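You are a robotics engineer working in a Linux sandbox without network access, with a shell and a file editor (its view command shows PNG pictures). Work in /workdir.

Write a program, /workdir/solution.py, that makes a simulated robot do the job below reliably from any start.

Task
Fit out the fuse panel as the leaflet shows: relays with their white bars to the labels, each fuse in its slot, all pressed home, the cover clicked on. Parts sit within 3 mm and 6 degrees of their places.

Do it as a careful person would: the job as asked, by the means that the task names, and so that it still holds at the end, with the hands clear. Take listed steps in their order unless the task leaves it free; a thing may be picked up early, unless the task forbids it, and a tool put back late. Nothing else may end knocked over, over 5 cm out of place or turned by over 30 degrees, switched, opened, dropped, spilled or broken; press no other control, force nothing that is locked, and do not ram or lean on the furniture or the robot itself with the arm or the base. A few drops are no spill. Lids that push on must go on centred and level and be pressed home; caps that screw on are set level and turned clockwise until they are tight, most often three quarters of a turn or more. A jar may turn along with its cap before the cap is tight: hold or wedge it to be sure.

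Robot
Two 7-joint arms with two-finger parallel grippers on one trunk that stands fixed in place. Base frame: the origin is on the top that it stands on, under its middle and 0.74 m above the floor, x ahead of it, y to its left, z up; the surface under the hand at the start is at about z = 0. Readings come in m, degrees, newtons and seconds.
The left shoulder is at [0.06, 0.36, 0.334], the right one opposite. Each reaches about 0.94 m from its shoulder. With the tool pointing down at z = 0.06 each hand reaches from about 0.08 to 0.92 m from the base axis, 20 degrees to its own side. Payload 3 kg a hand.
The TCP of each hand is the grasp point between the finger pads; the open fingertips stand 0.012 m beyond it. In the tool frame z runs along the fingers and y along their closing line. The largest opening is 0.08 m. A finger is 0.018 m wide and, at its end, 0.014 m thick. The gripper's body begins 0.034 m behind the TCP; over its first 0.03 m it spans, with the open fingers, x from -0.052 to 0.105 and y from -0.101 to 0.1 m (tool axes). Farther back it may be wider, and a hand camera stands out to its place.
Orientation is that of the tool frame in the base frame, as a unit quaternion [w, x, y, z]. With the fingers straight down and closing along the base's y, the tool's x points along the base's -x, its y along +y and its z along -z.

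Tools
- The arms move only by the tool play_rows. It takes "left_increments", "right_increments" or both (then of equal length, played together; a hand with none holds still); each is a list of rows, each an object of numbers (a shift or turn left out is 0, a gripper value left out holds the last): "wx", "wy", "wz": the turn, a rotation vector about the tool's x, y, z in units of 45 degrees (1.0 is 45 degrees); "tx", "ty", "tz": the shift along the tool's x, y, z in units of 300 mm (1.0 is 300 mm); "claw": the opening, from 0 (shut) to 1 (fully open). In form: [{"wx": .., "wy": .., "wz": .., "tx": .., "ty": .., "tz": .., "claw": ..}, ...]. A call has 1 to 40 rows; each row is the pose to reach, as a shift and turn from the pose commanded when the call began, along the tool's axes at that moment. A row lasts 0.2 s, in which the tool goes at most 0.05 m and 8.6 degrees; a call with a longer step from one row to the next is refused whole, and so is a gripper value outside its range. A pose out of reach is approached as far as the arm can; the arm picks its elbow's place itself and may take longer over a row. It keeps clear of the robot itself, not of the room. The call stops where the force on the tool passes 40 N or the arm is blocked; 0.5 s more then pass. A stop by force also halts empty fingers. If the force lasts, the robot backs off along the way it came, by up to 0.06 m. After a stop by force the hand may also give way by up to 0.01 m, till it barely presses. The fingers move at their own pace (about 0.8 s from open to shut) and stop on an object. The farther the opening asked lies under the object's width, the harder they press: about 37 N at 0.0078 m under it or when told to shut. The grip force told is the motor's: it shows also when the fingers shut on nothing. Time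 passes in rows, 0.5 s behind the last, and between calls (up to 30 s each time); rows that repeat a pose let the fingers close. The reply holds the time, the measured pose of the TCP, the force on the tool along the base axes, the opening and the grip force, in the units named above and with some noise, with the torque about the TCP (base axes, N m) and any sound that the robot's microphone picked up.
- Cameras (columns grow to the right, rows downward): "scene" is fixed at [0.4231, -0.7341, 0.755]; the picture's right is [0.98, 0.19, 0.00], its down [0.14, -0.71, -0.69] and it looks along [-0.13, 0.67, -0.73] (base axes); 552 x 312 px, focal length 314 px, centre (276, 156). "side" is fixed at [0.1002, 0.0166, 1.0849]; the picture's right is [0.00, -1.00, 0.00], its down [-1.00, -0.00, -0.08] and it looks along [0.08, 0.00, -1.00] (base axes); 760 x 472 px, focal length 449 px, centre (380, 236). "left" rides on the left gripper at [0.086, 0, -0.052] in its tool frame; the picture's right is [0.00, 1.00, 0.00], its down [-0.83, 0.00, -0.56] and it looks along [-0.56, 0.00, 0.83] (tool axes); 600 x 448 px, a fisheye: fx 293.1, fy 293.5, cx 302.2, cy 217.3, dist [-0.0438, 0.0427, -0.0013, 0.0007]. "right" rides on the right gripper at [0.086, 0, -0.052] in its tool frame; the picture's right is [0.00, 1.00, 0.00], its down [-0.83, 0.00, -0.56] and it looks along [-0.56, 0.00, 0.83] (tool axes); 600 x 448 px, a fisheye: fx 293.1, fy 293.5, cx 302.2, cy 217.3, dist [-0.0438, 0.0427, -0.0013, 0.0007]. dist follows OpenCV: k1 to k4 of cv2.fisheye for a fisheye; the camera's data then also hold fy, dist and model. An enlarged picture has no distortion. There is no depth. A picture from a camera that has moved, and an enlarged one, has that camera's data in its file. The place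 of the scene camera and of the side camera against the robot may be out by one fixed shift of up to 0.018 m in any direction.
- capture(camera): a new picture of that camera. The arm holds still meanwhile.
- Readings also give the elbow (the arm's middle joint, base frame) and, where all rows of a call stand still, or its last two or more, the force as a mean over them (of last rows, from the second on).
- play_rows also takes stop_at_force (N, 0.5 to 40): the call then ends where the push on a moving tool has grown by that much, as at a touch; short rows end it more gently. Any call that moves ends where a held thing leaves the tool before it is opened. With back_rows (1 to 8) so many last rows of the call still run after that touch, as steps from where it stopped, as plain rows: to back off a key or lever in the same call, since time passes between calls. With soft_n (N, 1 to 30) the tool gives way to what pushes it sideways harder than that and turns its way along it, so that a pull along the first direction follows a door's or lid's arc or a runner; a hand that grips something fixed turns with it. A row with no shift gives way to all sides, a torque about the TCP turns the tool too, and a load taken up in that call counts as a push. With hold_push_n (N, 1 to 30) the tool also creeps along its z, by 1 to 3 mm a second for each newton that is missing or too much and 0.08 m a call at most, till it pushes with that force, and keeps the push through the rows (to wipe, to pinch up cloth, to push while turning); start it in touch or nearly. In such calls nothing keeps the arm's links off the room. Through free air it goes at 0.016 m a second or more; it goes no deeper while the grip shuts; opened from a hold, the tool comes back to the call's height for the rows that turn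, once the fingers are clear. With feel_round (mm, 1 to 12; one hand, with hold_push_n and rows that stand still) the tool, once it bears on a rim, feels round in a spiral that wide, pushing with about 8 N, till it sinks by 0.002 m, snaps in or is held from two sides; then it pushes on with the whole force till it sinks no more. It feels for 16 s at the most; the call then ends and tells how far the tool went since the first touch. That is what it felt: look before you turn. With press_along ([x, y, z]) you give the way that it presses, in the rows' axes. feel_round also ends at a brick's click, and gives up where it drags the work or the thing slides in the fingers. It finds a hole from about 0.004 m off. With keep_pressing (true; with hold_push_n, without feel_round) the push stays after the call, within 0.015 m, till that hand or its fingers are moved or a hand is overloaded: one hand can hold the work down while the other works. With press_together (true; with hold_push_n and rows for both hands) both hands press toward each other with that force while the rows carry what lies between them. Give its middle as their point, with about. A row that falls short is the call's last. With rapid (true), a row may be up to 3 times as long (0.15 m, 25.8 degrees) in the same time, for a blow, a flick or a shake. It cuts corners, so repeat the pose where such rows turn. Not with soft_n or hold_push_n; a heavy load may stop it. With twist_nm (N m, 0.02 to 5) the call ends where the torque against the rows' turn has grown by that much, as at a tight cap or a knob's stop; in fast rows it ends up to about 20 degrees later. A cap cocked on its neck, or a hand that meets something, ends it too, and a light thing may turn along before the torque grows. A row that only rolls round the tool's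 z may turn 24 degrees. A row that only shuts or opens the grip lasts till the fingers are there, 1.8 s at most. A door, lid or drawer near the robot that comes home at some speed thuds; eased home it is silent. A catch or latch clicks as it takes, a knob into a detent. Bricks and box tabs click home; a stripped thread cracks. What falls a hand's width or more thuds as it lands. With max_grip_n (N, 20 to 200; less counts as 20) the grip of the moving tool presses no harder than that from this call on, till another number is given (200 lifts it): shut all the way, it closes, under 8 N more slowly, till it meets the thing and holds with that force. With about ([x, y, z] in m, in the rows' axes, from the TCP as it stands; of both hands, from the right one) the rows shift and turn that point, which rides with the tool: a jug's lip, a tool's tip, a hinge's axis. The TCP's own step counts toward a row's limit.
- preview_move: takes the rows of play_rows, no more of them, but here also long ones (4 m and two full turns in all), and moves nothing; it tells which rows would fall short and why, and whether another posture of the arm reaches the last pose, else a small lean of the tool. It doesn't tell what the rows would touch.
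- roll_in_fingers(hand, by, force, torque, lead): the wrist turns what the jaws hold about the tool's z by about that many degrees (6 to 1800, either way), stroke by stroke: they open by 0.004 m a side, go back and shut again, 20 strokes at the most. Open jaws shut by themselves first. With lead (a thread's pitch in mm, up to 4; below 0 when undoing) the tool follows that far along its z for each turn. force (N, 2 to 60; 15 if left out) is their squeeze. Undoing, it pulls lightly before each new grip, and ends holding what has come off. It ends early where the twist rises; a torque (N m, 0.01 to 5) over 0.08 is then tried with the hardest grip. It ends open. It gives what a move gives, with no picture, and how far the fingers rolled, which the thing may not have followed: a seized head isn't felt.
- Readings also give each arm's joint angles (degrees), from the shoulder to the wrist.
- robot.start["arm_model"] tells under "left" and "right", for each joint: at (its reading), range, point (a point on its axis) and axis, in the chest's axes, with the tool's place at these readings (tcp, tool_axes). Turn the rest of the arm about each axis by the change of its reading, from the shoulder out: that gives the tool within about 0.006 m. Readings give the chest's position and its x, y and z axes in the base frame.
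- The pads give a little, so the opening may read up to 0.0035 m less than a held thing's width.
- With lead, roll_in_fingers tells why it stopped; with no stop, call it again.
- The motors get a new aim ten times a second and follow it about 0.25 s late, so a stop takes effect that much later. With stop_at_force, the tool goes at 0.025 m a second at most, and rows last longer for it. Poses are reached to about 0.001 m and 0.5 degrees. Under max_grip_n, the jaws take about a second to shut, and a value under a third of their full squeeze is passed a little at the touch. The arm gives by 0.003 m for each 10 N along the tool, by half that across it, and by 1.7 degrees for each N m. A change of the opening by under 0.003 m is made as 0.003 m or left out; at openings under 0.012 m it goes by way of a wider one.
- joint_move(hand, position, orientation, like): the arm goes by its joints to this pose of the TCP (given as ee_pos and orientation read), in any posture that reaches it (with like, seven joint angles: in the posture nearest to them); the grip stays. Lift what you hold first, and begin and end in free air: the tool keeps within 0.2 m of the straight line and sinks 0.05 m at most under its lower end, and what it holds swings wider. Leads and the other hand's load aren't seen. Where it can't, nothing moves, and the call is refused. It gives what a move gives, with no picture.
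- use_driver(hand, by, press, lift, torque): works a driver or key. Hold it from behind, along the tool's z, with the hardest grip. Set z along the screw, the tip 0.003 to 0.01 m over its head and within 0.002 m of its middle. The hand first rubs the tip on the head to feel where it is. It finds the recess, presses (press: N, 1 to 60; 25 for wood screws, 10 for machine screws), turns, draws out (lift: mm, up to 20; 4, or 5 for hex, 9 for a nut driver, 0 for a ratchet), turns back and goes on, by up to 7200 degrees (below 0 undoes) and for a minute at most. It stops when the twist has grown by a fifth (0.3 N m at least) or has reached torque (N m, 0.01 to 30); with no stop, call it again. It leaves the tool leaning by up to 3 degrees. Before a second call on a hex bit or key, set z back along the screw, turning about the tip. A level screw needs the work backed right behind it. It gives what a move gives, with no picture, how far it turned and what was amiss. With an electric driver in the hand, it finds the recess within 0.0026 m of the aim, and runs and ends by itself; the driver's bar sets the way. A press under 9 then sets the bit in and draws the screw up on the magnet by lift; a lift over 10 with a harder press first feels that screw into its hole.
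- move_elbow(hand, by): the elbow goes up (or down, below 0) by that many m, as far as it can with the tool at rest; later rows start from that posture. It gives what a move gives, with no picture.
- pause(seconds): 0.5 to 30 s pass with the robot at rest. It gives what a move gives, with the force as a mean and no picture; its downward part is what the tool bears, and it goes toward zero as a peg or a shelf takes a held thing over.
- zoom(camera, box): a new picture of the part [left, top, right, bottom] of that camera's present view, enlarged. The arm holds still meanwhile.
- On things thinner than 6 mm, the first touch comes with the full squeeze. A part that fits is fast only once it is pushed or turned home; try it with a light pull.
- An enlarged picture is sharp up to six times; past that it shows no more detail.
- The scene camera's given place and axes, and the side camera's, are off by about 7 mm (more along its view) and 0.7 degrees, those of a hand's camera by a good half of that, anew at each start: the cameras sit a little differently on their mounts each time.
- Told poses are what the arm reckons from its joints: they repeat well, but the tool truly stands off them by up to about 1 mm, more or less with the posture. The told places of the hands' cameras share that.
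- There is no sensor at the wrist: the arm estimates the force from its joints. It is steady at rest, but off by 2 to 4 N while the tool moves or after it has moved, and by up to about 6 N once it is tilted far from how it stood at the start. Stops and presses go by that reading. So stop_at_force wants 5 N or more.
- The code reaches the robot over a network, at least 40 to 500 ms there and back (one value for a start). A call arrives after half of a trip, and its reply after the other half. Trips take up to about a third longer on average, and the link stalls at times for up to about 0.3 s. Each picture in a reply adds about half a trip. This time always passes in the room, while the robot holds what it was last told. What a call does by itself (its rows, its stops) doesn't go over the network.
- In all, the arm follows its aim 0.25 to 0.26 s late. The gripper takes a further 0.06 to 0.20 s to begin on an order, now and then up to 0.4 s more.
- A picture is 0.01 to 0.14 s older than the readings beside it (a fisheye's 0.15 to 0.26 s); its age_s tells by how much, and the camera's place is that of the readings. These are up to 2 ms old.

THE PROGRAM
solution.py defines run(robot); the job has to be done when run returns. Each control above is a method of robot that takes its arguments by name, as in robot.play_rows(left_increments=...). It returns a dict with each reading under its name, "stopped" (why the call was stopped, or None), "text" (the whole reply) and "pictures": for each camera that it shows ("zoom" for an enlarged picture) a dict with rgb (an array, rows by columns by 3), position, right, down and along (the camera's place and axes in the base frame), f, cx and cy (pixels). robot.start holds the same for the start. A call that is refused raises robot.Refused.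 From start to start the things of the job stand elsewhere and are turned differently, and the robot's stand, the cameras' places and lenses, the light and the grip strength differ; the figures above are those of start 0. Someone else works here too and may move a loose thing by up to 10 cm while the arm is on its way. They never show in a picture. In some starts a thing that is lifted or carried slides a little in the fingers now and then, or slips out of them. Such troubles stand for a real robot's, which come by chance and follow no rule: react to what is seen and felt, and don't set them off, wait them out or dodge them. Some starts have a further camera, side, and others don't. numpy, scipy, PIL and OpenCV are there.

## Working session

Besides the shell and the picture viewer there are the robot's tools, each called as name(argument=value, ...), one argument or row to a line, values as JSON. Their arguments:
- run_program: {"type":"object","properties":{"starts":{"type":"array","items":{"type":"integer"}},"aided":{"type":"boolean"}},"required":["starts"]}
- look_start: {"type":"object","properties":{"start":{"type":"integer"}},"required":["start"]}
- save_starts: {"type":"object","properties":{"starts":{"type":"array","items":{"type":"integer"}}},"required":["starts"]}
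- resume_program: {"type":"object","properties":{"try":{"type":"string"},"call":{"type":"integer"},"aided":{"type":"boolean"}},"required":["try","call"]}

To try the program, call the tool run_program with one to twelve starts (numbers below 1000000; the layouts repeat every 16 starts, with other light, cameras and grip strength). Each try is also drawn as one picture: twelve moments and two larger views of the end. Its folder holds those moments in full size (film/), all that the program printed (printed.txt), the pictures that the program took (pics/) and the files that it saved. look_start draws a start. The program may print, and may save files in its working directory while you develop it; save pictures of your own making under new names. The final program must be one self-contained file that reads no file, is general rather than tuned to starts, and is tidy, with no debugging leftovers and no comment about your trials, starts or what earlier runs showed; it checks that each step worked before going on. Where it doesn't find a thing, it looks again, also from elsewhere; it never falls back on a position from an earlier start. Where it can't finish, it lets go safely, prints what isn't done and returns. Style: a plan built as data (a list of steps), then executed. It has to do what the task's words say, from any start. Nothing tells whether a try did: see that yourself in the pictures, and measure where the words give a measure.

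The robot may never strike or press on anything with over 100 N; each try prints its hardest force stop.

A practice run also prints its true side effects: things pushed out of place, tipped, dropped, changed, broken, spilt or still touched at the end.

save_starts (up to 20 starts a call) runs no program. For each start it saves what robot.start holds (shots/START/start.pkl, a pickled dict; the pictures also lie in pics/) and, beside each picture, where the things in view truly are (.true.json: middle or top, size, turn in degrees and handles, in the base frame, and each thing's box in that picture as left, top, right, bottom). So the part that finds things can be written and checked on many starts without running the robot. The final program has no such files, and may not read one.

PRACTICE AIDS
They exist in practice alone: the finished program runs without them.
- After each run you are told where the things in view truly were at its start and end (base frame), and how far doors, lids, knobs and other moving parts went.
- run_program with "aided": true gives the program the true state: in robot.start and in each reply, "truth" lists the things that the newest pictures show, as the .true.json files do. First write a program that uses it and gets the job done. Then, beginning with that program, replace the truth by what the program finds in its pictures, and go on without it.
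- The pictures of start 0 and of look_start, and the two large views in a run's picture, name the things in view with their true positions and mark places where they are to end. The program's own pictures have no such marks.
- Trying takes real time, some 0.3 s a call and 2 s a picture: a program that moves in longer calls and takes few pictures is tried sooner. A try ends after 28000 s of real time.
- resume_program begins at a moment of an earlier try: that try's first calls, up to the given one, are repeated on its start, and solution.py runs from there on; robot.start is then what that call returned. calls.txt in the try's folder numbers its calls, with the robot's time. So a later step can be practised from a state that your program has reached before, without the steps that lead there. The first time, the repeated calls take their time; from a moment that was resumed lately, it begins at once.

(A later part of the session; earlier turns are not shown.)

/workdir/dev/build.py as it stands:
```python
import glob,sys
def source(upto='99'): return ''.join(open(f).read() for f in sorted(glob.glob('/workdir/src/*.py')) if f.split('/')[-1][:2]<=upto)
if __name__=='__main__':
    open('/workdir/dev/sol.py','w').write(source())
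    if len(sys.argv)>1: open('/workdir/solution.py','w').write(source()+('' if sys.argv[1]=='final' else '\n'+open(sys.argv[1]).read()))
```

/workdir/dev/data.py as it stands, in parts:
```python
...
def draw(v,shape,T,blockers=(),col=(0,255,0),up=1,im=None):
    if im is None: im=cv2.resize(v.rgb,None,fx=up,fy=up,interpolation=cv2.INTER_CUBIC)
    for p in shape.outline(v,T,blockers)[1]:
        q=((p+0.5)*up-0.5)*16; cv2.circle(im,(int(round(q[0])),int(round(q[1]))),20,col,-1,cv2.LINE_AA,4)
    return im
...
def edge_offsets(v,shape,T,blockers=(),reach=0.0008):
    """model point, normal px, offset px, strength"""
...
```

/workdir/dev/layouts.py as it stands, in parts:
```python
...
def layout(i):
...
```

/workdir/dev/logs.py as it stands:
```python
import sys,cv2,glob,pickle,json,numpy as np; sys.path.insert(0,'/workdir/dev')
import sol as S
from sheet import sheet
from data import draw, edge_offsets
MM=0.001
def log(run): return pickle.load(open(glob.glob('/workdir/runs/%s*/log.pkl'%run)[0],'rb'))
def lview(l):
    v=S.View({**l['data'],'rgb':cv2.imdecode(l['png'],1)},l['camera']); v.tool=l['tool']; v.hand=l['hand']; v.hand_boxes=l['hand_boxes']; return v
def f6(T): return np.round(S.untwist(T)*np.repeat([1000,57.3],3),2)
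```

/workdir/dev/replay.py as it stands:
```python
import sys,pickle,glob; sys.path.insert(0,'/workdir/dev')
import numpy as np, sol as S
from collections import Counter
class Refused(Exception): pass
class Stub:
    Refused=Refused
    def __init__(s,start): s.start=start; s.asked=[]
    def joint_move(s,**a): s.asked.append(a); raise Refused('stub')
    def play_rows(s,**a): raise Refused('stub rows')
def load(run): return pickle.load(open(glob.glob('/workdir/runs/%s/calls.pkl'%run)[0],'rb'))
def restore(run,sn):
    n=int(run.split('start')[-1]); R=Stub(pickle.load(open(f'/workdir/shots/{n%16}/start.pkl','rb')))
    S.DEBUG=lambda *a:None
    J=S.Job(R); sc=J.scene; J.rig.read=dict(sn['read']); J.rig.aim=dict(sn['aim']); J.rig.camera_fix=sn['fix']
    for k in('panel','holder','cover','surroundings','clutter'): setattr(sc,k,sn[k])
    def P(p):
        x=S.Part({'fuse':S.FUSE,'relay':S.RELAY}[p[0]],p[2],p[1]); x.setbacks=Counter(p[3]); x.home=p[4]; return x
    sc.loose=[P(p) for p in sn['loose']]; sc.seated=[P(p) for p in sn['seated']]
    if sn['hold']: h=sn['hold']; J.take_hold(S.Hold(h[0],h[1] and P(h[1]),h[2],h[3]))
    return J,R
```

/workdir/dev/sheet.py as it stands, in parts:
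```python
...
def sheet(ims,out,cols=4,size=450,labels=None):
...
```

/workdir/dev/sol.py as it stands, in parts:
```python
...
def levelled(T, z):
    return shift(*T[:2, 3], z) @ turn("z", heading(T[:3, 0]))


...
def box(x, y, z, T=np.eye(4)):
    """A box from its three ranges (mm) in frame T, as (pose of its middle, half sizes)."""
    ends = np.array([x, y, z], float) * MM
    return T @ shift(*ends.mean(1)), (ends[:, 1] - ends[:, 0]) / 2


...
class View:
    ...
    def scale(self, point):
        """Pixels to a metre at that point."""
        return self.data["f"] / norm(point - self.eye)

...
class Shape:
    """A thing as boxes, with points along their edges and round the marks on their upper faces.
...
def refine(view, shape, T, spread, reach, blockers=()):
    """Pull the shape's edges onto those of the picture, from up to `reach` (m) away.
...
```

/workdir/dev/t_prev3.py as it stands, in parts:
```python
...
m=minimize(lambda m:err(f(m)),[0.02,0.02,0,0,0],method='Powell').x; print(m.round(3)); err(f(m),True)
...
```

View /workdir/v/a.png

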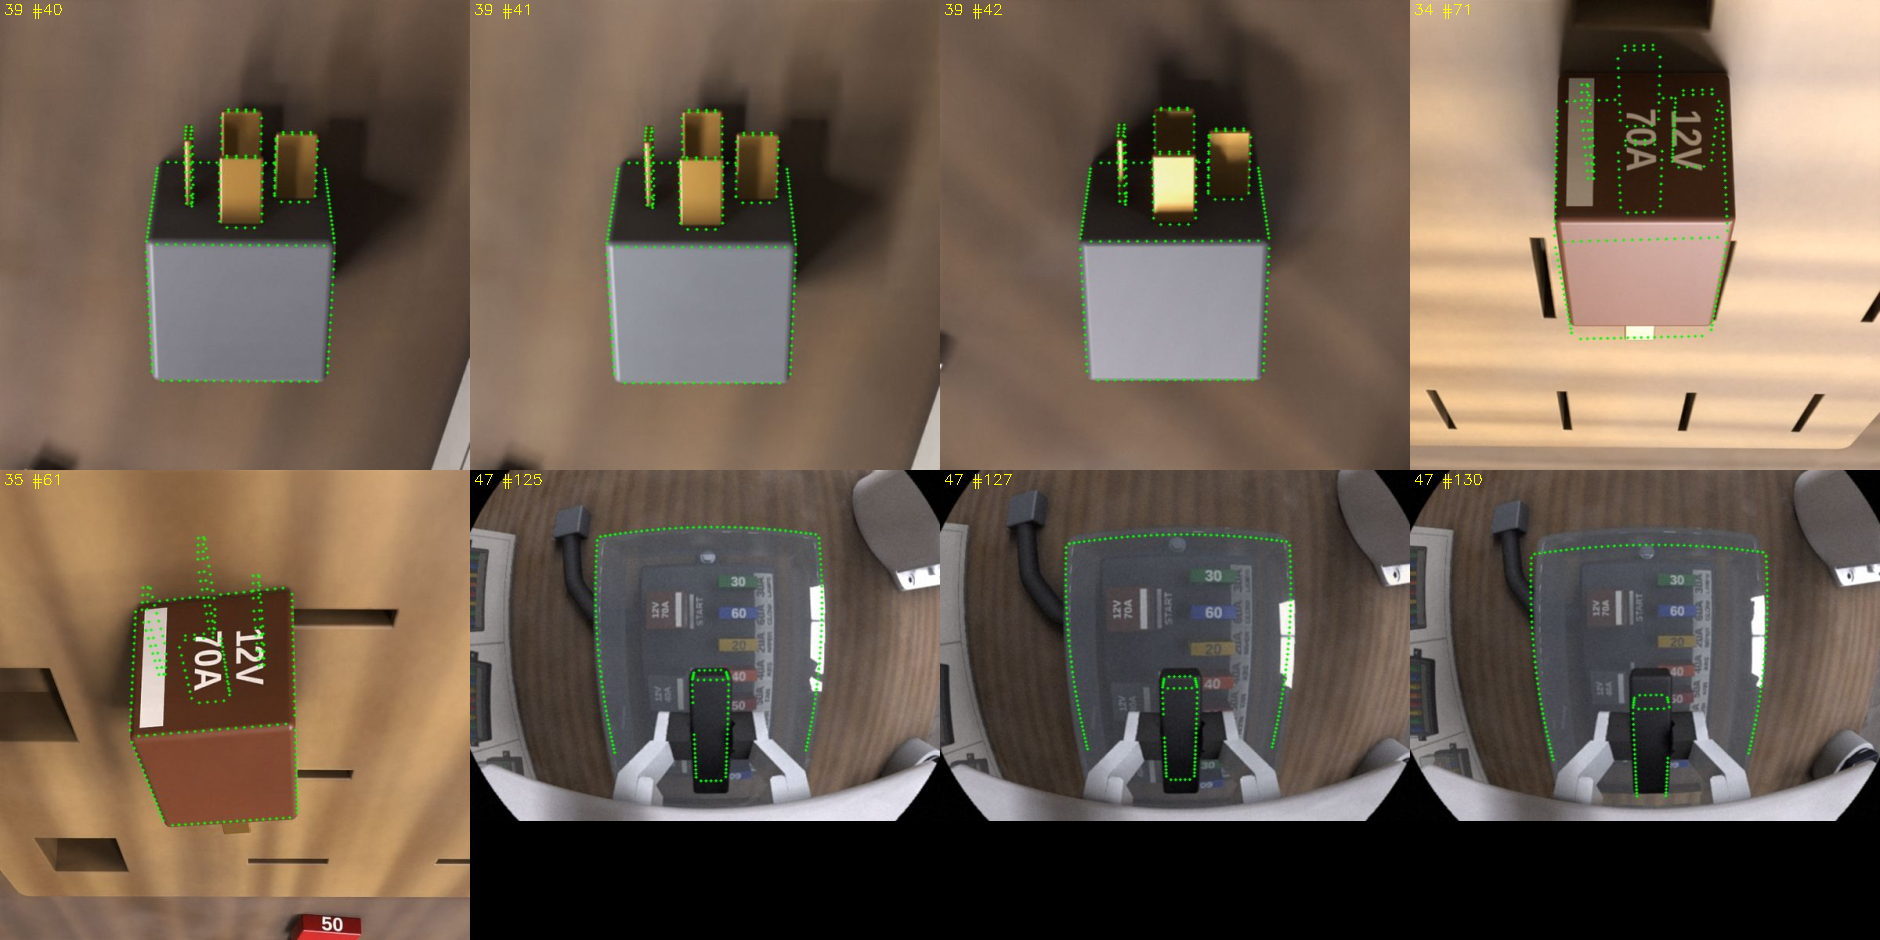

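```bash
cd /workdir/dev && python3 - <<'E'
import pickle,re,numpy as np
C,SN=pickle.load(open('../runs/013_start39/calls.pkl','rb'))
for k in (127,128,129,135,136,137,144,145,146):
    n,a,t=C[k]; h='right' if k<130 or k>140 else 'left'
    print(k,n,a,' | '.join(l for l in t.split('\n') if l.startswith(('stopped','heard',h+'_ee',h+'_ori',h+'_ft',h+'_joint',h+'_moment'))))
sn=[s for s in SN if s['call']==130][0]
print([ (np.round(m[:3,3],3),np.round(h,3),np.round(m[:3,0],2)) for m,h in sn['surroundings']])
from layouts import layout
for i in range(16):
    L=layout(i); print(i,np.round(L['leaf']['centre'],3),round(L['leaf']['yaw'],1),np.round(L['holder'],3),np.round(L['cover']['centre'][:2],3))
E
cat t_prev3.py; python3 - <<'E'
import pickle,collections,re
r=pickle.load(open('/workdir/dev/prevr.pkl','rb')); print(type(r),len(r))
x=r[0] if isinstance(r,list) else list(r.items())[0]; print(str(x)[:600])
E
```

```text
127 play_rows {} right_ee_pos: [0.4917, 0.0529, 0.0777] | right_orientation: [0.0, 0.637, 0.771, -0.002] | right_ft_force: [-0.1, -0.2, 0.4] | right_moment: [0.06, -0.07, 0.11] | right_joint angles: [-87.2, -47.0, 128.8, 112.8, 51.6, 46.9, 90.8]
128 play_rows {'stop_at_force': 7} right_ee_pos: [0.4914, 0.0527, 0.0541] | right_orientation: [0.001, 0.639, 0.769, 0.001] | right_ft_force: [-1.2, -0.4, -1.6] | right_moment: [0.18, -0.16, 0.06] | right_joint angles: [-88.5, -49.6, 130.9, 112.2, 54.4, 44.9, 89.5] | stopped in row 7 (right hand): the force on the tool changed by as much as was asked; the commanded pose now lies on the row's line, as far along as the tool got
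129 play_rows {} right_ee_pos: [0.4916, 0.0527, 0.1179] | right_orientation: [0.0, 0.639, 0.769, 0.001] | right_ft_force: [-2.1, -0.7, -2.0] | right_moment: [0.05, -0.25, -0.08] | right_joint angles: [-83.2, -43.9, 123.6, 113.9, 49.1, 49.9, 92.3]
135 play_rows {} left_ee_pos: [0.4904, 0.0531, 0.0775] | left_orientation: [-0.001, 0.639, 0.769, -0.001] | left_ft_force: [1.0, -0.2, -0.3] | left_moment: [0.05, 0.14, 0.14] | left_joint angles: [34.9, 22.8, 0.6, 131.2, -0.3, 26.2, -43.7]
136 play_rows {'stop_at_force': 7} left_ee_pos: [0.4906, 0.0525, 0.0485] | left_orientation: [0.002, 0.639, 0.769, 0.002] | left_ft_force: [1.7, -1.5, -2.1] | left_moment: [0.14, 0.16, 0.06] | left_joint angles: [35.1, 27.0, 0.4, 130.5, -0.9, 22.2, -43.1] | stopped in row 9 (left hand): the force on the tool changed by as much as was asked; the commanded pose now lies on the row's line, as far along as the tool got
137 play_rows {} left_ee_pos: [0.4907, 0.0532, 0.1184] | left_orientation: [0.0, 0.642, 0.767, 0.0] | left_ft_force: [4.0, -0.5, -1.5] | left_moment: [0.13, 0.11, -0.04] | left_joint angles: [34.0, 17.1, 1.4, 131.8, -0.7, 31.1, -43.9]
144 play_rows {} right_ee_pos: [0.576, 0.1414, 0.0786] | right_orientation: [-0.001, 0.926, 0.378, 0.0] | right_ft_force: [0.0, 0.4, 0.2] | right_moment: [0.05, -0.1, 0.06] | right_joint angles: [35.2, 49.2, 11.3, 83.5, -11.4, 48.4, -174.1]
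145 play_rows {'stop_at_force': 7} right_ee_pos: [0.576, 0.1411, 0.0226] | right_orientation: [-0.001, 0.926, 0.378, 0.0] | right_ft_force: [-0.8, -1.3, -1.0] | right_moment: [0.21, -0.1, -0.02] | right_joint angles: [35.5, 55.5, 10.9, 81.2, -12.8, 44.5, -173.5]
146 play_rows {} right_ee_pos: [0.576, 0.141, 0.0226] | right_orientation: [-0.001, 0.926, 0.378, 0.0] | right_ft_force: [-0.8, -1.2, -1.1] | right_moment: [0.19, -0.08, -0.02] | right_joint angles: [35.5, 55.5, 10.9, 81.2, -12.8, 44.5, -173.5]
[(array([0.651, 0.693, 0.104]), array([0.06 , 0.12 , 0.158]), array([ 0.89,  0.02, -0.45])), (array([ 0.665, -0.176,  0.104]), array([0.06 , 0.192, 0.158]), array([ 0.89,  0.05, -0.45])), (array([0.317, 0.377, 0.019]), array([0.066, 0.066, 0.019]), array([ 0., -1.,  0.]))]
0 [0.646 0.052 0.133] -94.0 [0.335 0.18 ] [ 0.287 -0.35 ]
1 [0.644 0.056 0.133] -90.0 [0.335 0.18 ] [ 0.238 -0.318]
2 [ 0.66  -0.116  0.133] -93.0 [0.335 0.08 ] [ 0.295 -0.557]
3 [ 0.658 -0.268  0.133] -89.0 [ 0.335 -0.02 ] [ 0.35  -0.561]
4 [ 0.649 -0.167  0.133] -92.0 [0.335 0.08 ] [ 0.351 -0.53 ]
5 [ 0.652 -0.152  0.133] -82.0 [0.335 0.13 ] [ 0.279 -0.355]
6 [ 0.649 -0.191  0.133] -89.0 [ 0.335 -0.02 ] [ 0.391 -0.583]
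7 [ 0.64  -0.147  0.133] -88.0 [0.335 0.08 ] [ 0.306 -0.491]
8 [0.647 0.106 0.133] -86.0 [0.335 0.28 ] [ 0.179 -0.175]
9 [ 0.632 -0.192  0.133] -83.0 [0.335 0.08 ] [ 0.334 -0.441]
10 [ 0.605 -0.194  0.133] -96.0 [ 0.285 -0.02 ] [ 0.203 -0.605]
11 [ 0.651 -0.177  0.133] -95.0 [ 0.335 -0.02 ] [ 0.347 -0.486]
12 [ 0.649 -0.295  0.133] -85.0 [ 0.335 -0.12 ] [ 0.142 -0.559]
13 [ 0.607 -0.051  0.133] -91.0 [0.335 0.08 ] [ 0.307 -0.454]
14 [ 0.619 -0.177  0.133] -91.0 [0.335 0.08 ] [ 0.405 -0.478]
15 [ 0.664 -0.139  0.133] -91.0 [0.335 0.08 ] [ 0.218 -0.533]
from replay import *
rows=pickle.load(open('prevr.pkl','rb'))
S.DEBUG=lambda *a:None
J=S.Job(Stub(pickle.load(open('/workdir/shots/0/start.pkl','rb')))); J.scene.surroundings=[]; rig=J.rig
rows=[x for x in rows if x[5][:,:5].min(1).max()<0.07]
ok=np.array([x[2] for x in rows]); rs=np.random.default_rng(0)
sub=[rs.permutation(len(x[4]))[:16] for x in rows]
for x,k in zip(rows,sub): k[0]=x[5][:,:5].min(1).argmax()
idx=np.concatenate([[i]*len(k) for i,k in enumerate(sub)]); C=np.vstack([x[5][k] for x,k in zip(rows,sub)])
B=np.vstack([rig.balls(x[0],x[4][k])[0]*[1,S.SIDE[x[0]],1,1] for x,k in zip(rows,sub)]).astype(np.float32); first=np.r_[0,np.flatnonzero(np.diff(idx))+1]
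def err(room,p=False):
    best=np.maximum.reduceat(room,first); z=best/0.003
    if p: print('FP',((best>0)&~ok).sum(),'FN',((best<=0)&ok).sum(),'of',len(ok),[(t,int(((best>t)&~ok).sum()),int(((best<=t)&ok).sum())) for t in(0.005,0.01,0.015)])
    return np.where(ok,1/(1+np.exp(np.clip(z,-30,30))),1/(1+np.exp(np.clip(-z,-30,30)))).sum()
from scipy.optimize import minimize
f=lambda m:(C[:,:5]-m).min(1)
m=minimize(lambda m:err(f(m)),[0.02,0.02,0,0,0],method='Powell').x; print(m.round(3)); err(f(m),True)
# capsule feet + group radii
H=B[:,S.WRIST:]; n=H.shape[1]
grp=np.r_[0,1,2,[3]*26,[4]*14,[5]*4,[6]*3,7,8,[9]*4]; assert len(grp)==n,(n,len(grp))
def capsule(P,x0,x1,z0,z1,y):
    a=np.array([x0,y,z0],np.float32); b=np.array([x1,y,z1],np.float32); t=np.clip((P-a)@(b-a)/((b-a)@(b-a)),0,1); return S.norm(P-a-t[...,None]*(b-a))
def g(v):
    r=H[...,3]+v[6:16][grp]
    feet=np.minimum.reduce([capsule(H[...,:3],0.06,0.06,0.1,0.33,y)-v[0]-r for y in(0.36,-0.36)]+[capsule(H[...,:3],0.06+v[3],0.06+v[4],v[2],v[2]+1e-4,y)-v[1]-r for y in(0.36,-0.36)]).min(1)
    return np.minimum.reduce([feet,C[:,2]-v[5],C[:,3]-v[16],C[:,4]-v[17]])
v=np.r_[0.08,0.1,0.05,-0.08,-0.02,m[2],np.zeros(10),m[3],m[4]]; e=err(g(v))
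for it in range(900):
    w=v+rs.normal(0,0.006*rs.choice([0.3,1,2]),len(v))*(rs.random(len(v))<0.2); x=err(g(w))
    if x<e: v,e=w,x
print(v.round(3),e); err(g(v),True)
<class 'list'> 4424
('left', array([[-5.36162883e-01, -7.85306193e-01,  3.09553785e-01,
         2.43139264e-01],
       [-6.80095113e-01,  6.19107569e-01,  3.92653097e-01,
         1.25823287e-02],
       [-5.00000000e-01,  1.22464680e-16, -8.66025404e-01,
         2.50000000e-02],
       [ 0.00000000e+00,  0.00000000e+00,  0.00000000e+00,
         1.00000000e+00]]), True, 'every row is in reach', array([[ 2.29189388,  0.70030525, -0.89635982,  2.51515636,  0.29685702,
         0.55568113,  2.04203522],
       [-0.33076642, -1.58924048,  1.91447472,  2.40833043,  1.31262584,
         1.23783117,  1.41962809],
  
```

```bash
cd /workdir && grep -c posture runs/013_start*/log.txt | tr '\n' ' '; echo; grep -h posture runs/013_start*/log.txt | cut -c1-140 | head -20; for f in runs/*/log.txt; do n=$(grep -c "cover" $f); if grep -q "cover_held" $f; then echo "== $f"; sed -n '/step put the cover/,$p' $f | grep -E "cover |cover_held|cover_panel|picked|entry|push|direct" | cut -c1-110 | head -12; fi; done; cd dev; timeout 100 python3 t_prev3.py 2>&1 | head -3
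```

```text
runs/013_start33/log.txt:3 runs/013_start34/log.txt:3 runs/013_start35/log.txt:1 runs/013_start36/log.txt:0 runs/013_start38/log.txt:6 runs/013_start39/log.txt:3 runs/013_start40/log.txt:2 runs/013_start42/log.txt:4 runs/013_start44/log.txt:3 runs/013_start45/log.txt:0 runs/013_start47/log.txt:0 runs/013_start48/log.txt:3 
  62.2 c34   posture (left, (113, 2, -50, 140, 10, 41, 56), (101.3, 2.1, -38, 139.6, 8.3, 41.4, 56.8))
  65.9 c36   posture (left, (115, -0, -57, 141, -4, 43, -29), (93.2, -0.2, -35.3, 141.5, -4, 42.7, -29.2))
 244.2 c100   posture (left, (68, -12, -43, 167, -22, 23, 46), (77.5, 1.8, -40.9, 154.1, 0.2, 25, 43))
  28.9 c15   posture (right, (51, 1, -37, 121, 3, 70, 12), (33.7, 0.4, -19.7, 121.3, 3.1, 70.1, 12.8))
 602.5 c326   posture (left, (114, 13, -56, 127, -4, 17, -43), (119.2, -26.7, -84.9, 139.2, -21, 16.2, -47.4))
 967.1 c531   posture (right, (-46, 26, 89, 147, 72, 10, -123), (-59.7, -15.8, 113, 133, 37.3, 37.2, -67.8))
 298.7 c131   posture (right, (52, 4, -25, 139, 112, 26, -136), (40.4, 3.4, -13.1, 139, 111.7, 25.4, -136.4))
  29.1 c15   posture (right, (-13, -2, 19, 124, 2, 70, 5), (-0.9, -1.6, 7, 123.7, 1.8, 69.8, 5.3))
 125.9 c61   posture (right, (-19, -1, 25, 123, 2, 70, 5), (-6.4, -0.8, 12.6, 122.7, 1.5, 70.3, 5.4))
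 135.9 c68   posture (right, (45, -1, -39, 123, 1, 70, 6), (18, -1.1, -11.7, 123, 1.1, 70, 5.8))
 876.0 c348   posture (left, (19, 59, 11, 34, 6, 118, 28), (3.4, 24.6, 1.9, 67.6, -5.8, 105.4, -2.1))
 885.6 c351   posture (left, (33, -2, -38, 127, -4, 89, -4), (18.7, -1.6, -24, 126.8, -3.4, 88.4, -3.9))
1102.6 c418   posture (left, (-14, 41, 38, 74, -11, 105, 24), (-16.5, 28.1, 33.6, 80.9, -12, 104.6, 24.3))
 337.5 c166   posture (left, (5, 28, 2, 60, 6, 111, 5), (-8.2, 27.1, 1.1, 69.2, -1.9, 105.3, -6.1))
 338.2 c167   posture (left, (26, 13, -0, 109, 6, 69, 23), (-8.2, 27, 1.2, 69.2, -1.8, 105.4, -6.1))
 359.1 c178   posture (left, (-28, 37, 62, 128, -50, 44, -11), (-8.2, 26.9, 1.3, 69.9, -1.9, 104.7, -6.4))
 991.7 c488   posture (left, (-18, 0, 19, 152, 27, 48, -168), (4.3, 0.1, -2.9, 152.4, 26.8, 47.9, -168.5))
1023.1 c504   posture (left, (-113, -22, 79, 167, -128, -27, -15), (-71.6, -4.8, 69.7, 161.5, -89.6, -6, -91.3))
 116.3 c58   posture (left, (52, 33, -38, 85, 28, 102, 11), (37.5, 21.7, -30.3, 94.6, 23.5, 98.1, -0.9))
 541.4 c209   posture (left, (1, 45, -1, 57, 1, 112, 0), (-9.9, 15.6, -0.8, 96.5, -6.4, 100.5, -11.3))
== runs/013_start34/log.txt
1418.8 c775 step put the cover on
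1418.8 c775 direct (the cov er, right, 0.436, 15)
1426.0 c778 #172 cover (0.5459, [1.86 -1.92 -0.59 -0.06 0.05 -0.24])
1431.7 c781 picked (right, 0.0178)
1444.0 c788 #173 cover_held (0.4535, [-2.96 -0.05 -5.84 -0.16 -8.03 -0.09])
1444.0 c788 #174 cover_panel (0.6678, [0.36 -0.30 0.09 0.11 1.01 -0.05])
1446.8 c790 #175 cover_held (0.5056, [-0.11 0.36 3.88 -0.21 13.47 0.07])
1446.8 c790 #176 cover_panel (0.756, [0.35 -0.64 0.30 0.24 0.79 0.00])
1453.0 c793 entry ([-0.46 -0.05], 0.005284, [0.10 -2.50 1.70], None)
1455.5 c794 push ([-2.50 -11.20 19.60], -0.002384, 1, None)
1461.4 c799 #177 cover (0.6335, [-0.04 0.66 0.22 -0.01 -0.02 0.05])
== runs/013_start45/log.txt
1385.3 c658 step put the cover on
1385.3 c658 direct (the cov er, right, 0.6531, 30)
1392.4 c661 #161 cover (0.6177, [-3.55 0.17 -0.08 0.08 0.05 -0.07])
1398.1 c664 picked (right, 0.0177)
1410.2 c670 #162 cover_held (0.6095, [2.40 -0.09 -0.17 0.46 -1.58 -0.11])
1410.2 c670 #163 cover_panel (0.6883, [-0.21 -0.38 0.27 0.40 0.67 0.05])
1413.3 c672 #164 cover_held (0.7402, [-0.81 -0.19 -2.76 0.16 0.33 0.29])
1413.3 c672 #165 cover_panel (0.634, [-0.45 -0.21 -0.04 0.31 0.60 0.08])
1419.6 c675 entry ([-0.14 0.31], 0.005641, [0.70 -0.20 1.40], None)
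1422.2 c676 push ([1.40 -10.40 26.60], -0.002841, 1, None)
1428.9 c681 #166 cover (0.9112, [-0.64 0.28 -2.48 -0.01 0.04 0.17])
== runs/013_start47/log.txt
1007.0 c577 step put the cover on
1007.0 c577 direct (the cov er, right, 1.174, 30)
1018.9 c582 #118 cover (0.4738, [-1.72 -0.36 0.13 0.02 0.00 0.36])
1018.9 c582 trouble put the cover on: the cover isn't where it was
1037.3 c594 direct (the cov er, right, 1.084, 30)
1042.7 c597 #124 cover (0.5286, [2.36 3.70 -0.12 0.02 0.02 0.21])
1047.9 c600 picked (right, 0.0178)
1054.0 c604 #125 cover_held (0.4665, [2.57 -0.09 -9.10 -0.11 4.27 0.04])
1054.0 c604 #126 cover_panel (0.7376, [0.48 -0.42 1.05 -0.00 0.80 0.08])
1056.3 c606 #127 cover_held (0.4021, [4.51 -0.05 -4.46 0.02 2.94 -0.05])
1059.2 c608 trouble put the cover on: the cover can't be made out in the hand
1062.0 c611 #128 cover_held (0.334, [0.72 0.45 6.64 -0.21 4.57 -0.14])
```

```bash
cd /workdir/dev && python3 build.py && cat > t_cov.py <<'E'
from logs import *
L45=log('013_start45'); L34=log('013_start34'); L47=log('013_start47')
it=[L45[161],L45[162],L45[164],L45[166],L34[172],L34[175]]
sheet([lview(l).rgb for l in it],'/workdir/v/a.png',3,640,[l['tag'] for l in it])
import json
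print([t for t in json.load(open(glob.glob('/workdir/shots/0/pics/*side.true.json')[0]))  if 'cover' in str(t)][:1] if 0 else '')
from layouts import layout
print(layout(0)['cover'])
E
python3 t_cov.py; cat sheet.py; cat data.py
```

```text
{'name': 'clear fuse panel cover', 'centre': [0.287, -0.35, 0.03], 'size': [0.204, 0.12, 0.059], 'yaw': 120.0, 'tilt': 0, 'foot_top_z': [0.0, 0.059], 'box': [479, 156, 583, 243]}
import sys,pickle,cv2,numpy as np
def sheet(ims,out,cols=4,size=450,labels=None):
    t=[]
    for k,i in enumerate(ims):
        s=size/max(i.shape[:2]); i=cv2.resize(i,None,fx=s,fy=s,interpolation=cv2.INTER_AREA if s<1 else cv2.INTER_CUBIC)
        if i.ndim==2: i=np.dstack([i]*3)
        c=np.zeros((size,size,3),np.uint8); c[:i.shape[0],:i.shape[1]]=i[:size,:size]
        if labels: cv2.putText(c,str(labels[k]),(3,14),0,0.5,(255,255,0),1)
        t.append(c)
    while len(t)%cols: t.append(np.zeros_like(t[0]))
    cv2.imwrite(out,np.vstack([np.hstack(t[i:i+cols]) for i in range(0,len(t),cols)])[...,::-1])
if __name__=='__main__':
    L=pickle.load(open(sys.argv[1],'rb')); idx=eval(sys.argv[2]) if len(sys.argv)>2 else range(len(L))
    sheet([L[i]['rgb'] for i in idx],'/workdir/v/a.png',int(sys.argv[3]) if len(sys.argv)>3 else 4,int(sys.argv[4]) if len(sys.argv)>4 else 450,[f"{i} {L[i].get('tag','')}" for i in idx])
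import sys,glob,pickle; sys.path.insert(0,'/workdir/dev')
import numpy as np, cv2
import sol as S
from sheet import sheet
RUNS=sorted(glob.glob('/workdir/runs/00[89]_start*')+glob.glob('/workdir/runs/010_start*'),key=lambda r:int(r.split('start')[-1])%16)
def view(l,fix=None):
    v=S.View(l['data'],l['told'] if fix is None else l['told']@fix[l['hand']])
    for k in('hand','told','tool','opening','tag'): setattr(v,k,l.get(k))
    v.truth=l.get('truth'); v.hand_boxes=S.placed(v.tool,S.grown(S.hand_boxes(v.opening),0.003)); return v
def load(i,fix=None):
    D=pickle.load(open(RUNS[i]+'/log.pkl','rb')); return [view(l,fix) for l in D['log']],D['truth']
def draw(v,shape,T,blockers=(),col=(0,255,0),up=1,im=None):
    if im is None: im=cv2.resize(v.rgb,None,fx=up,fy=up,interpolation=cv2.INTER_CUBIC)
    for p in shape.outline(v,T,blockers)[1]:
        q=((p+0.5)*up-0.5)*16; cv2.circle(im,(int(round(q[0])),int(round(q[1]))),20,col,-1,cv2.LINE_AA,4)
    return im
def holder_of(T):
    return np.array([t for t in T if 'holder' in t['name']][0]['centre'])
def edge_offsets(v,shape,T,blockers=(),reach=0.0008):
    """model point, normal px, offset px, strength"""
    pts,px,n,sg=shape.outline(v,T,blockers); sc=v.scale(T[:3,3]); dx,dy=v.slopes(round(max(1.3,0.14e-3*sc),1)); w=reach*sc
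    o=np.arange(-np.ceil(w),np.ceil(w)+.01,0.1); line=px[:,None]+n[:,None]*o[:,None]
    a=S.sample(dx,line)*n[:,None,:1]+S.sample(dy,line)*n[:,None,1:]
    st=np.where(sg[:,None]!=0,-sg[:,None]*a.sum(-1)/3**.5,S.norm(a)); W=np.maximum(st-0.6*st.max(1,keepdims=True),0)+1e-12
    off=(W*o).sum(1)/W.sum(1)
    J=np.array([((v.pixels(S.apply(T,pts+e*1e-3))-px)*n).sum(1) for e in np.eye(3)]).T
    return pts,J,off,st.max(1),sg
```

View /workdir/v/a.png

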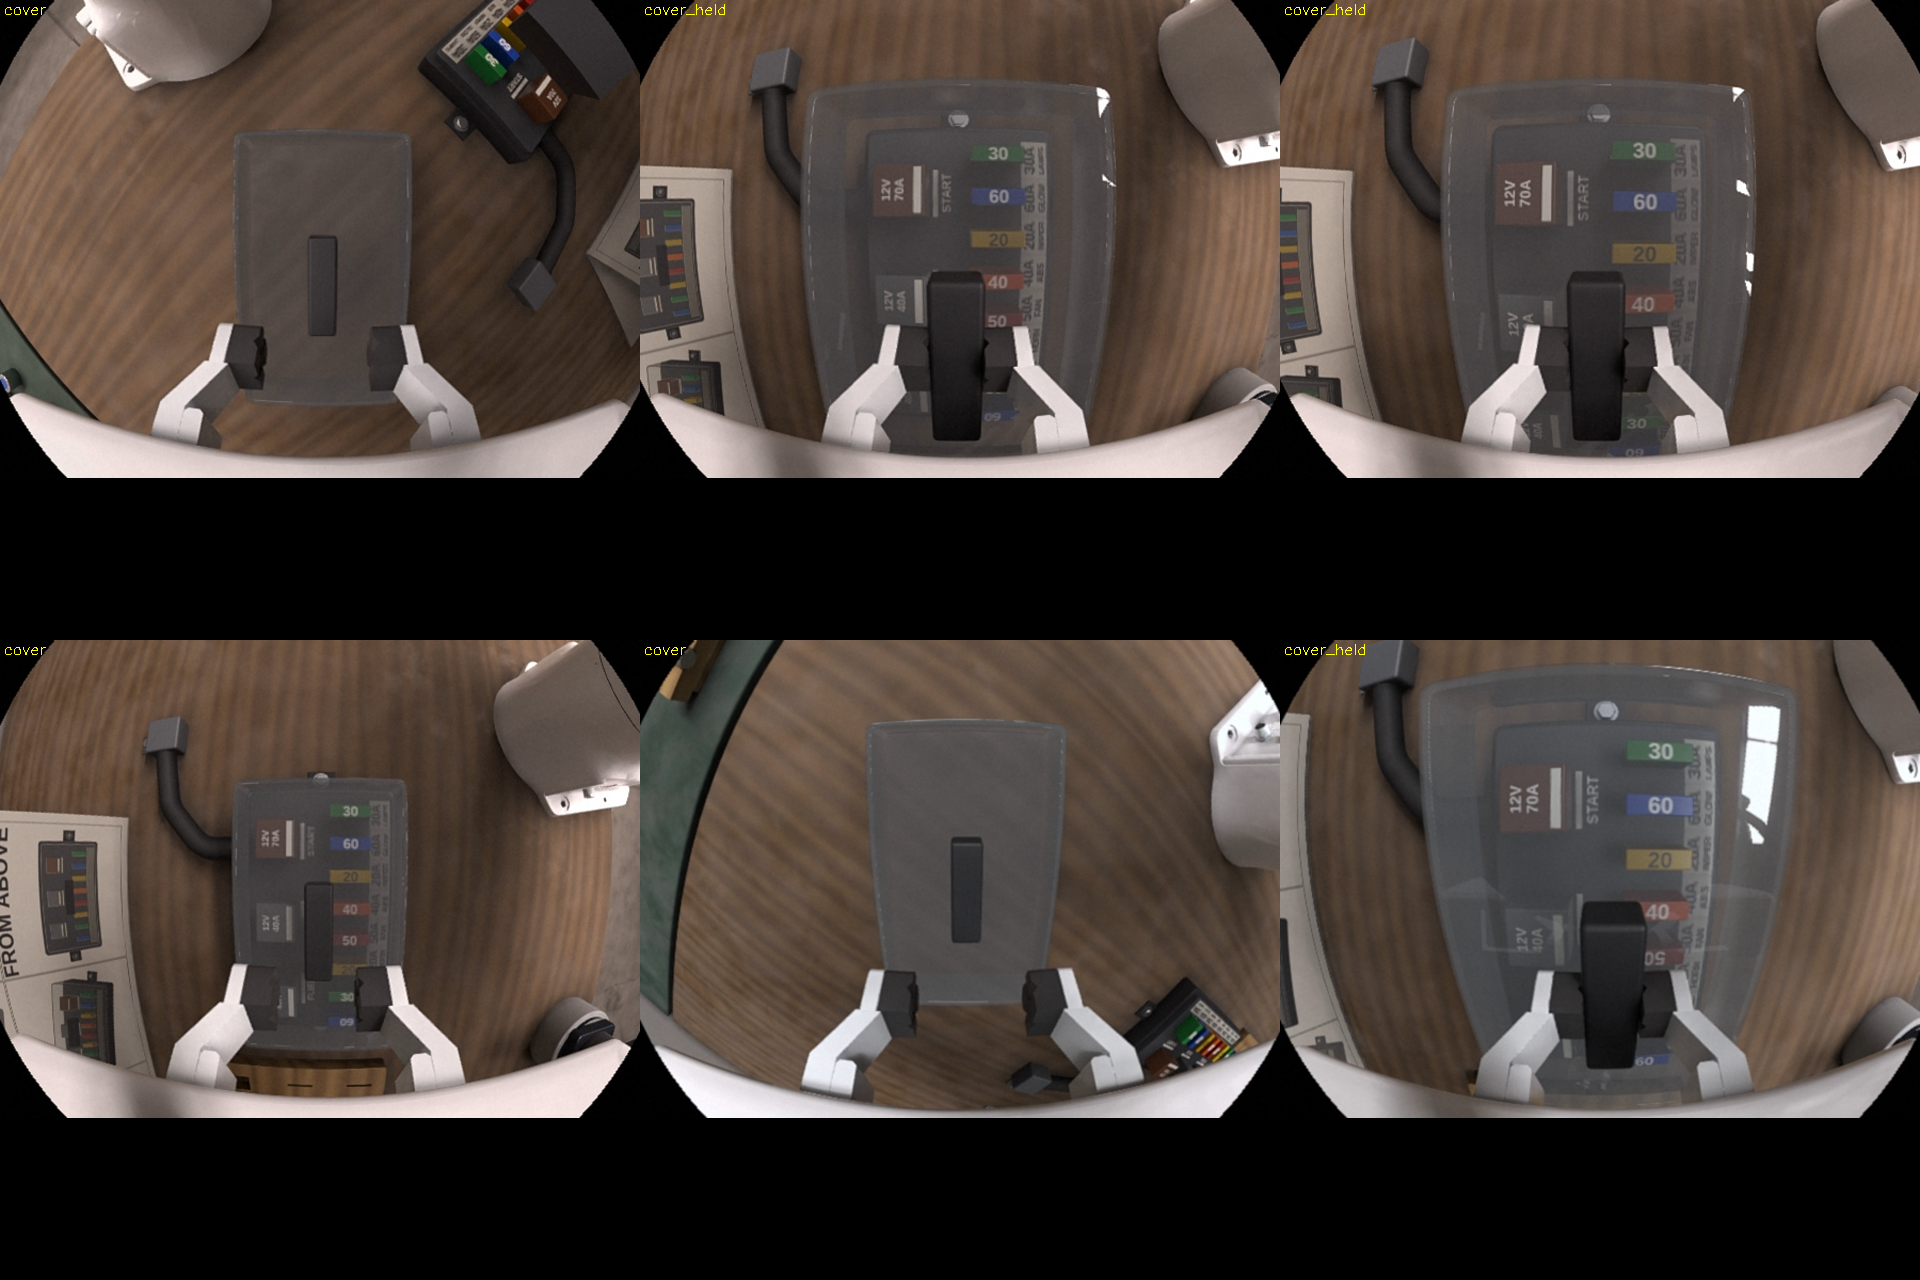

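```bash
cd /workdir/dev && cat > t_cov2.py <<'E'
from logs import *
import itertools
V=[]
for r in sorted(glob.glob('/workdir/runs/013_start*')):
    for k,l in enumerate(pickle.load(open(r+'/log.pkl','rb'))):
        if l['tag']=='cover' or l['tag']=='flat' and l['pose'][2,3]>0.03 or l['tag']=='cover_held':
            if float(l['info'][1:].split(',')[0])>0.3: V.append((r[-2:],k,l))
pickle.dump(V,open('covers.pkl','wb'))
print([(r,k,l['tag'][-4:],l['info'][1:5]) for r,k,l in V])
H=lambda L,W,Ht,rad: S.Shape([(S.box((-L/2,L/2),(-W/2,W/2),(0,Ht)),rad*MM)],step=1.5*MM)
rest=[(lview(l),l) for r,k,l in V if l['tag']!='cover_held']
sp=[3*MM,3*MM,0.1*MM,0.05,0.05,2]
def score(sh):
    return np.mean([S.refine(v,sh,S.levelled(l['pose'],0.043 if abs(l['pose'][2,3]-0.043)<0.008 else 0.068),sp,2*MM,l['blockers'])[0] for v,l in rest[::2]])
p=[60,16,16,0.8]; best=score(H(*p)); print(p,best)
for it in range(2):
    for j,vals in enumerate([(58,59,60,61,62),(16,17,17.5,18,19),(14,15,16,17),(0.8,1.5,2,3)]):
        sc=[]
        for x in vals: q=list(p); q[j]=x; sc.append(score(H(*q)))
        p[j]=vals[int(np.argmax(sc))]; print(j,np.round(sc,3),p)
E
OMP_NUM_THREADS=1 timeout 550 python3 t_cov2.py
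```

```text
[('33', 10, 'flat', '0.81'), ('33', 248, 'over', '0.91'), ('33', 249, 'over', '0.46'), ('33', 255, 'flat', '0.82'), ('33', 256, 'over', '0.59'), ('33', 257, 'over', '0.91'), ('33', 258, 'over', '0.51'), ('34', 5, 'flat', '0.68'), ('34', 172, 'over', '0.54'), ('34', 173, 'held', '0.45'), ('34', 175, 'held', '0.50'), ('34', 177, 'over', '0.63'), ('35', 5, 'flat', '0.71'), ('36', 5, 'flat', '0.60'), ('38', 23, 'flat', '0.63'), ('39', 14, 'flat', '0.58'), ('40', 14, 'flat', '0.79'), ('42', 10, 'flat', '0.83'), ('44', 5, 'flat', '0.64'), ('45', 5, 'flat', '0.72'), ('45', 161, 'over', '0.61'), ('45', 162, 'held', '0.60'), ('45', 164, 'held', '0.74'), ('45', 166, 'over', '0.91'), ('47', 5, 'flat', '0.92'), ('47', 118, 'over', '0.47'), ('47', 123, 'flat', '0.58'), ('47', 124, 'over', '0.52'), ('47', 125, 'held', '0.46'), ('47', 127, 'held', '0.40'), ('47', 128, 'held', '0.33'), ('47', 129, 'held', '0.37'), ('47', 130, 'held', '0.37'), ('47', 131, 'held', '0.40'), ('48', 5, 'flat', '0.82')]
[60, 16, 16, 0.8] 0.8241831366603913
0 [0.786 0.795 0.824 0.816 0.849] [62, 16, 16, 0.8]
1 [0.849 0.908 0.931 0.917 0.904] [62, 17.5, 16, 0.8]
2 [0.903 0.907 0.931 0.928] [62, 17.5, 16, 0.8]
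3 [0.931 0.94  0.926 0.913] [62, 17.5, 16, 1.5]
0 [0.841 0.857 0.878 0.888 0.94 ] [62, 17.5, 16, 1.5]
1 [0.849 0.922 0.94  0.92  0.922] [62, 17.5, 16, 1.5]
2 [0.909 0.925 0.94  0.933] [62, 17.5, 16, 1.5]
3 [0.931 0.94  0.926 0.913] [62, 17.5, 16, 1.5]
```

```bash
cd /workdir/dev && cat > t_cov3.py <<'E'
from logs import *
V=pickle.load(open('covers.pkl','rb'))
def shape(p): return S.Shape([(S.box((-p[3],p[3]),(-p[4],p[4]),(p[5]-0.2,p[5])),0),(S.box((-p[0],p[0]),(-p[1],p[1]),(0,p[2])),1.5*MM)],step=2*MM)
p=np.array([31.5,8.8,16,102,60,0.]); items=[]
for r,k,l in V:
    if (r,k) in(('47',130),('47',128),('47',129),('47',131)): continue
    T=l['pose']; held=l['tag']=='cover_held'
    if not held:
        z=0.043 if abs(T[2,3]-0.043)<0.008 else 0.068
        T=S.levelled(T,z)
    items.append([lview(l),T,l['blockers'],held,r,k])
for it in range(4):
    sh=shape(p); A=[];b=[];n=len(items); sc=[]
    for j,item in enumerate(items):
        v,T,bl,held=item[:4]
        sp=[3*MM,1.5*MM,3*MM,1,5,1] if held else [3*MM,3*MM,0.3*MM,0.05,0.05,2]
        s,T=S.refine(v,sh,T,sp,(3 if it==0 else 1.5)*MM,bl); item[1]=T; sc.append(s)
        pts,J,off,st,_=edge_offsets(v,sh,T,bl,reach=0.002 if it<2 else 0.0012)
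        h=(np.abs(pts[:,0])<0.04)&(np.abs(pts[:,1])<0.015); D=np.zeros((len(pts),6+6*n))
        ex=np.where(h,np.abs(pts[:,0])*1000>p[0]-1.6,np.abs(pts[:,0])*1000>p[3]-0.3); ey=np.where(h,np.abs(pts[:,1])*1000>p[1]-1.6,np.abs(pts[:,1])*1000>p[4]-0.3)
        D[:,0]=h*ex*J[:,0]*np.sign(pts[:,0]); D[:,1]=h*ey*J[:,1]*np.sign(pts[:,1]); D[:,2]=h*(pts[:,2]>0.012)*J[:,2]
        D[:,3]=~h*ex*J[:,0]*np.sign(pts[:,0]); D[:,4]=~h*ey*J[:,1]*np.sign(pts[:,1]); D[:,5]=~h*J[:,2]
        D[:,6+6*j:9+6*j]=J; D[:,9+6*j:12+6*j]=np.cross(pts*1000,J)/57.3
        w=np.minimum(st/0.05,1)/(v.scale(T[:3,3])*MM*0.3)/np.sqrt(1+(off/v.scale(T[:3,3])/0.0006)**2)
        A.append(D*w[:,None]); b.append(off*w); P=np.zeros((6,6+6*n)); P[:,6+6*j:12+6*j]=np.diag(1/(np.array(sp)*[1000,1000,1000,1,1,1])); A.append(P); b.append(np.zeros(6))
    P=np.zeros((6,6+6*n)); P[:,:6]=np.diag([.1,.1,1,.1,.1,.5]); A.append(P); b.append(np.zeros(6))
    x=np.linalg.lstsq(np.vstack(A),np.concatenate(b),rcond=None)[0]; p=p+x[:6]; print(p.round(2),np.mean(sc).round(3))
print([(i[4],i[5],round(s,2)) for i,s in zip(items,sc)])
ims=[]
for i in items:
    if (i[4],i[5]) in(('45',162),('34',175),('47',125),('47',118),('33',249),('36',5)):
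        ims.append(draw(i[0],shape(p),i[1],i[2],up=2 if i[0].rgb.shape[1]==600 else 1))
sheet(ims,'/workdir/v/a.png',3,660)
E
OMP_NUM_THREADS=1 timeout 550 python3 t_cov3.py
```

```text
[ 31.92   9.    15.18 101.79  59.7   -1.76] 0.717
[ 32.04   9.03  15.07 101.82  59.79  -2.67] 0.886
[ 32.06   9.07  15.3  101.78  59.79  -2.73] 0.904
[ 32.06   9.08  15.36 101.77  59.78  -2.75] 0.907
[('33', 10, np.float64(0.96)), ('33', 248, np.float64(0.94)), ('33', 249, np.float64(0.95)), ('33', 255, np.float64(0.96)), ('33', 256, np.float64(0.96)), ('33', 257, np.float64(0.96)), ('33', 258, np.float64(0.96)), ('34', 5, np.float64(0.96)), ('34', 172, np.float64(0.96)), ('34', 173, np.float64(0.55)), ('34', 175, np.float64(0.69)), ('34', 177, np.float64(0.96)), ('35', 5, np.float64(0.95)), ('36', 5, np.float64(0.92)), ('38', 23, np.float64(0.94)), ('39', 14, np.float64(0.9)), ('40', 14, np.float64(0.97)), ('42', 10, np.float64(0.95)), ('44', 5, np.float64(0.9)), ('45', 5, np.float64(0.93)), ('45', 161, np.float64(0.92)), ('45', 162, np.float64(0.92)), ('45', 164, np.float64(0.94)), ('45', 166, np.float64(0.94)), ('47', 5, np.float64(0.94)), ('47', 118, np.float64(0.87)), ('47', 123, np.float64(0.95)), ('47', 124, np.float64(0.93)), ('47', 125, np.float64(0.76)), ('47', 127, np.float64(0.75)), ('48', 5, np.float64(0.96))]
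```

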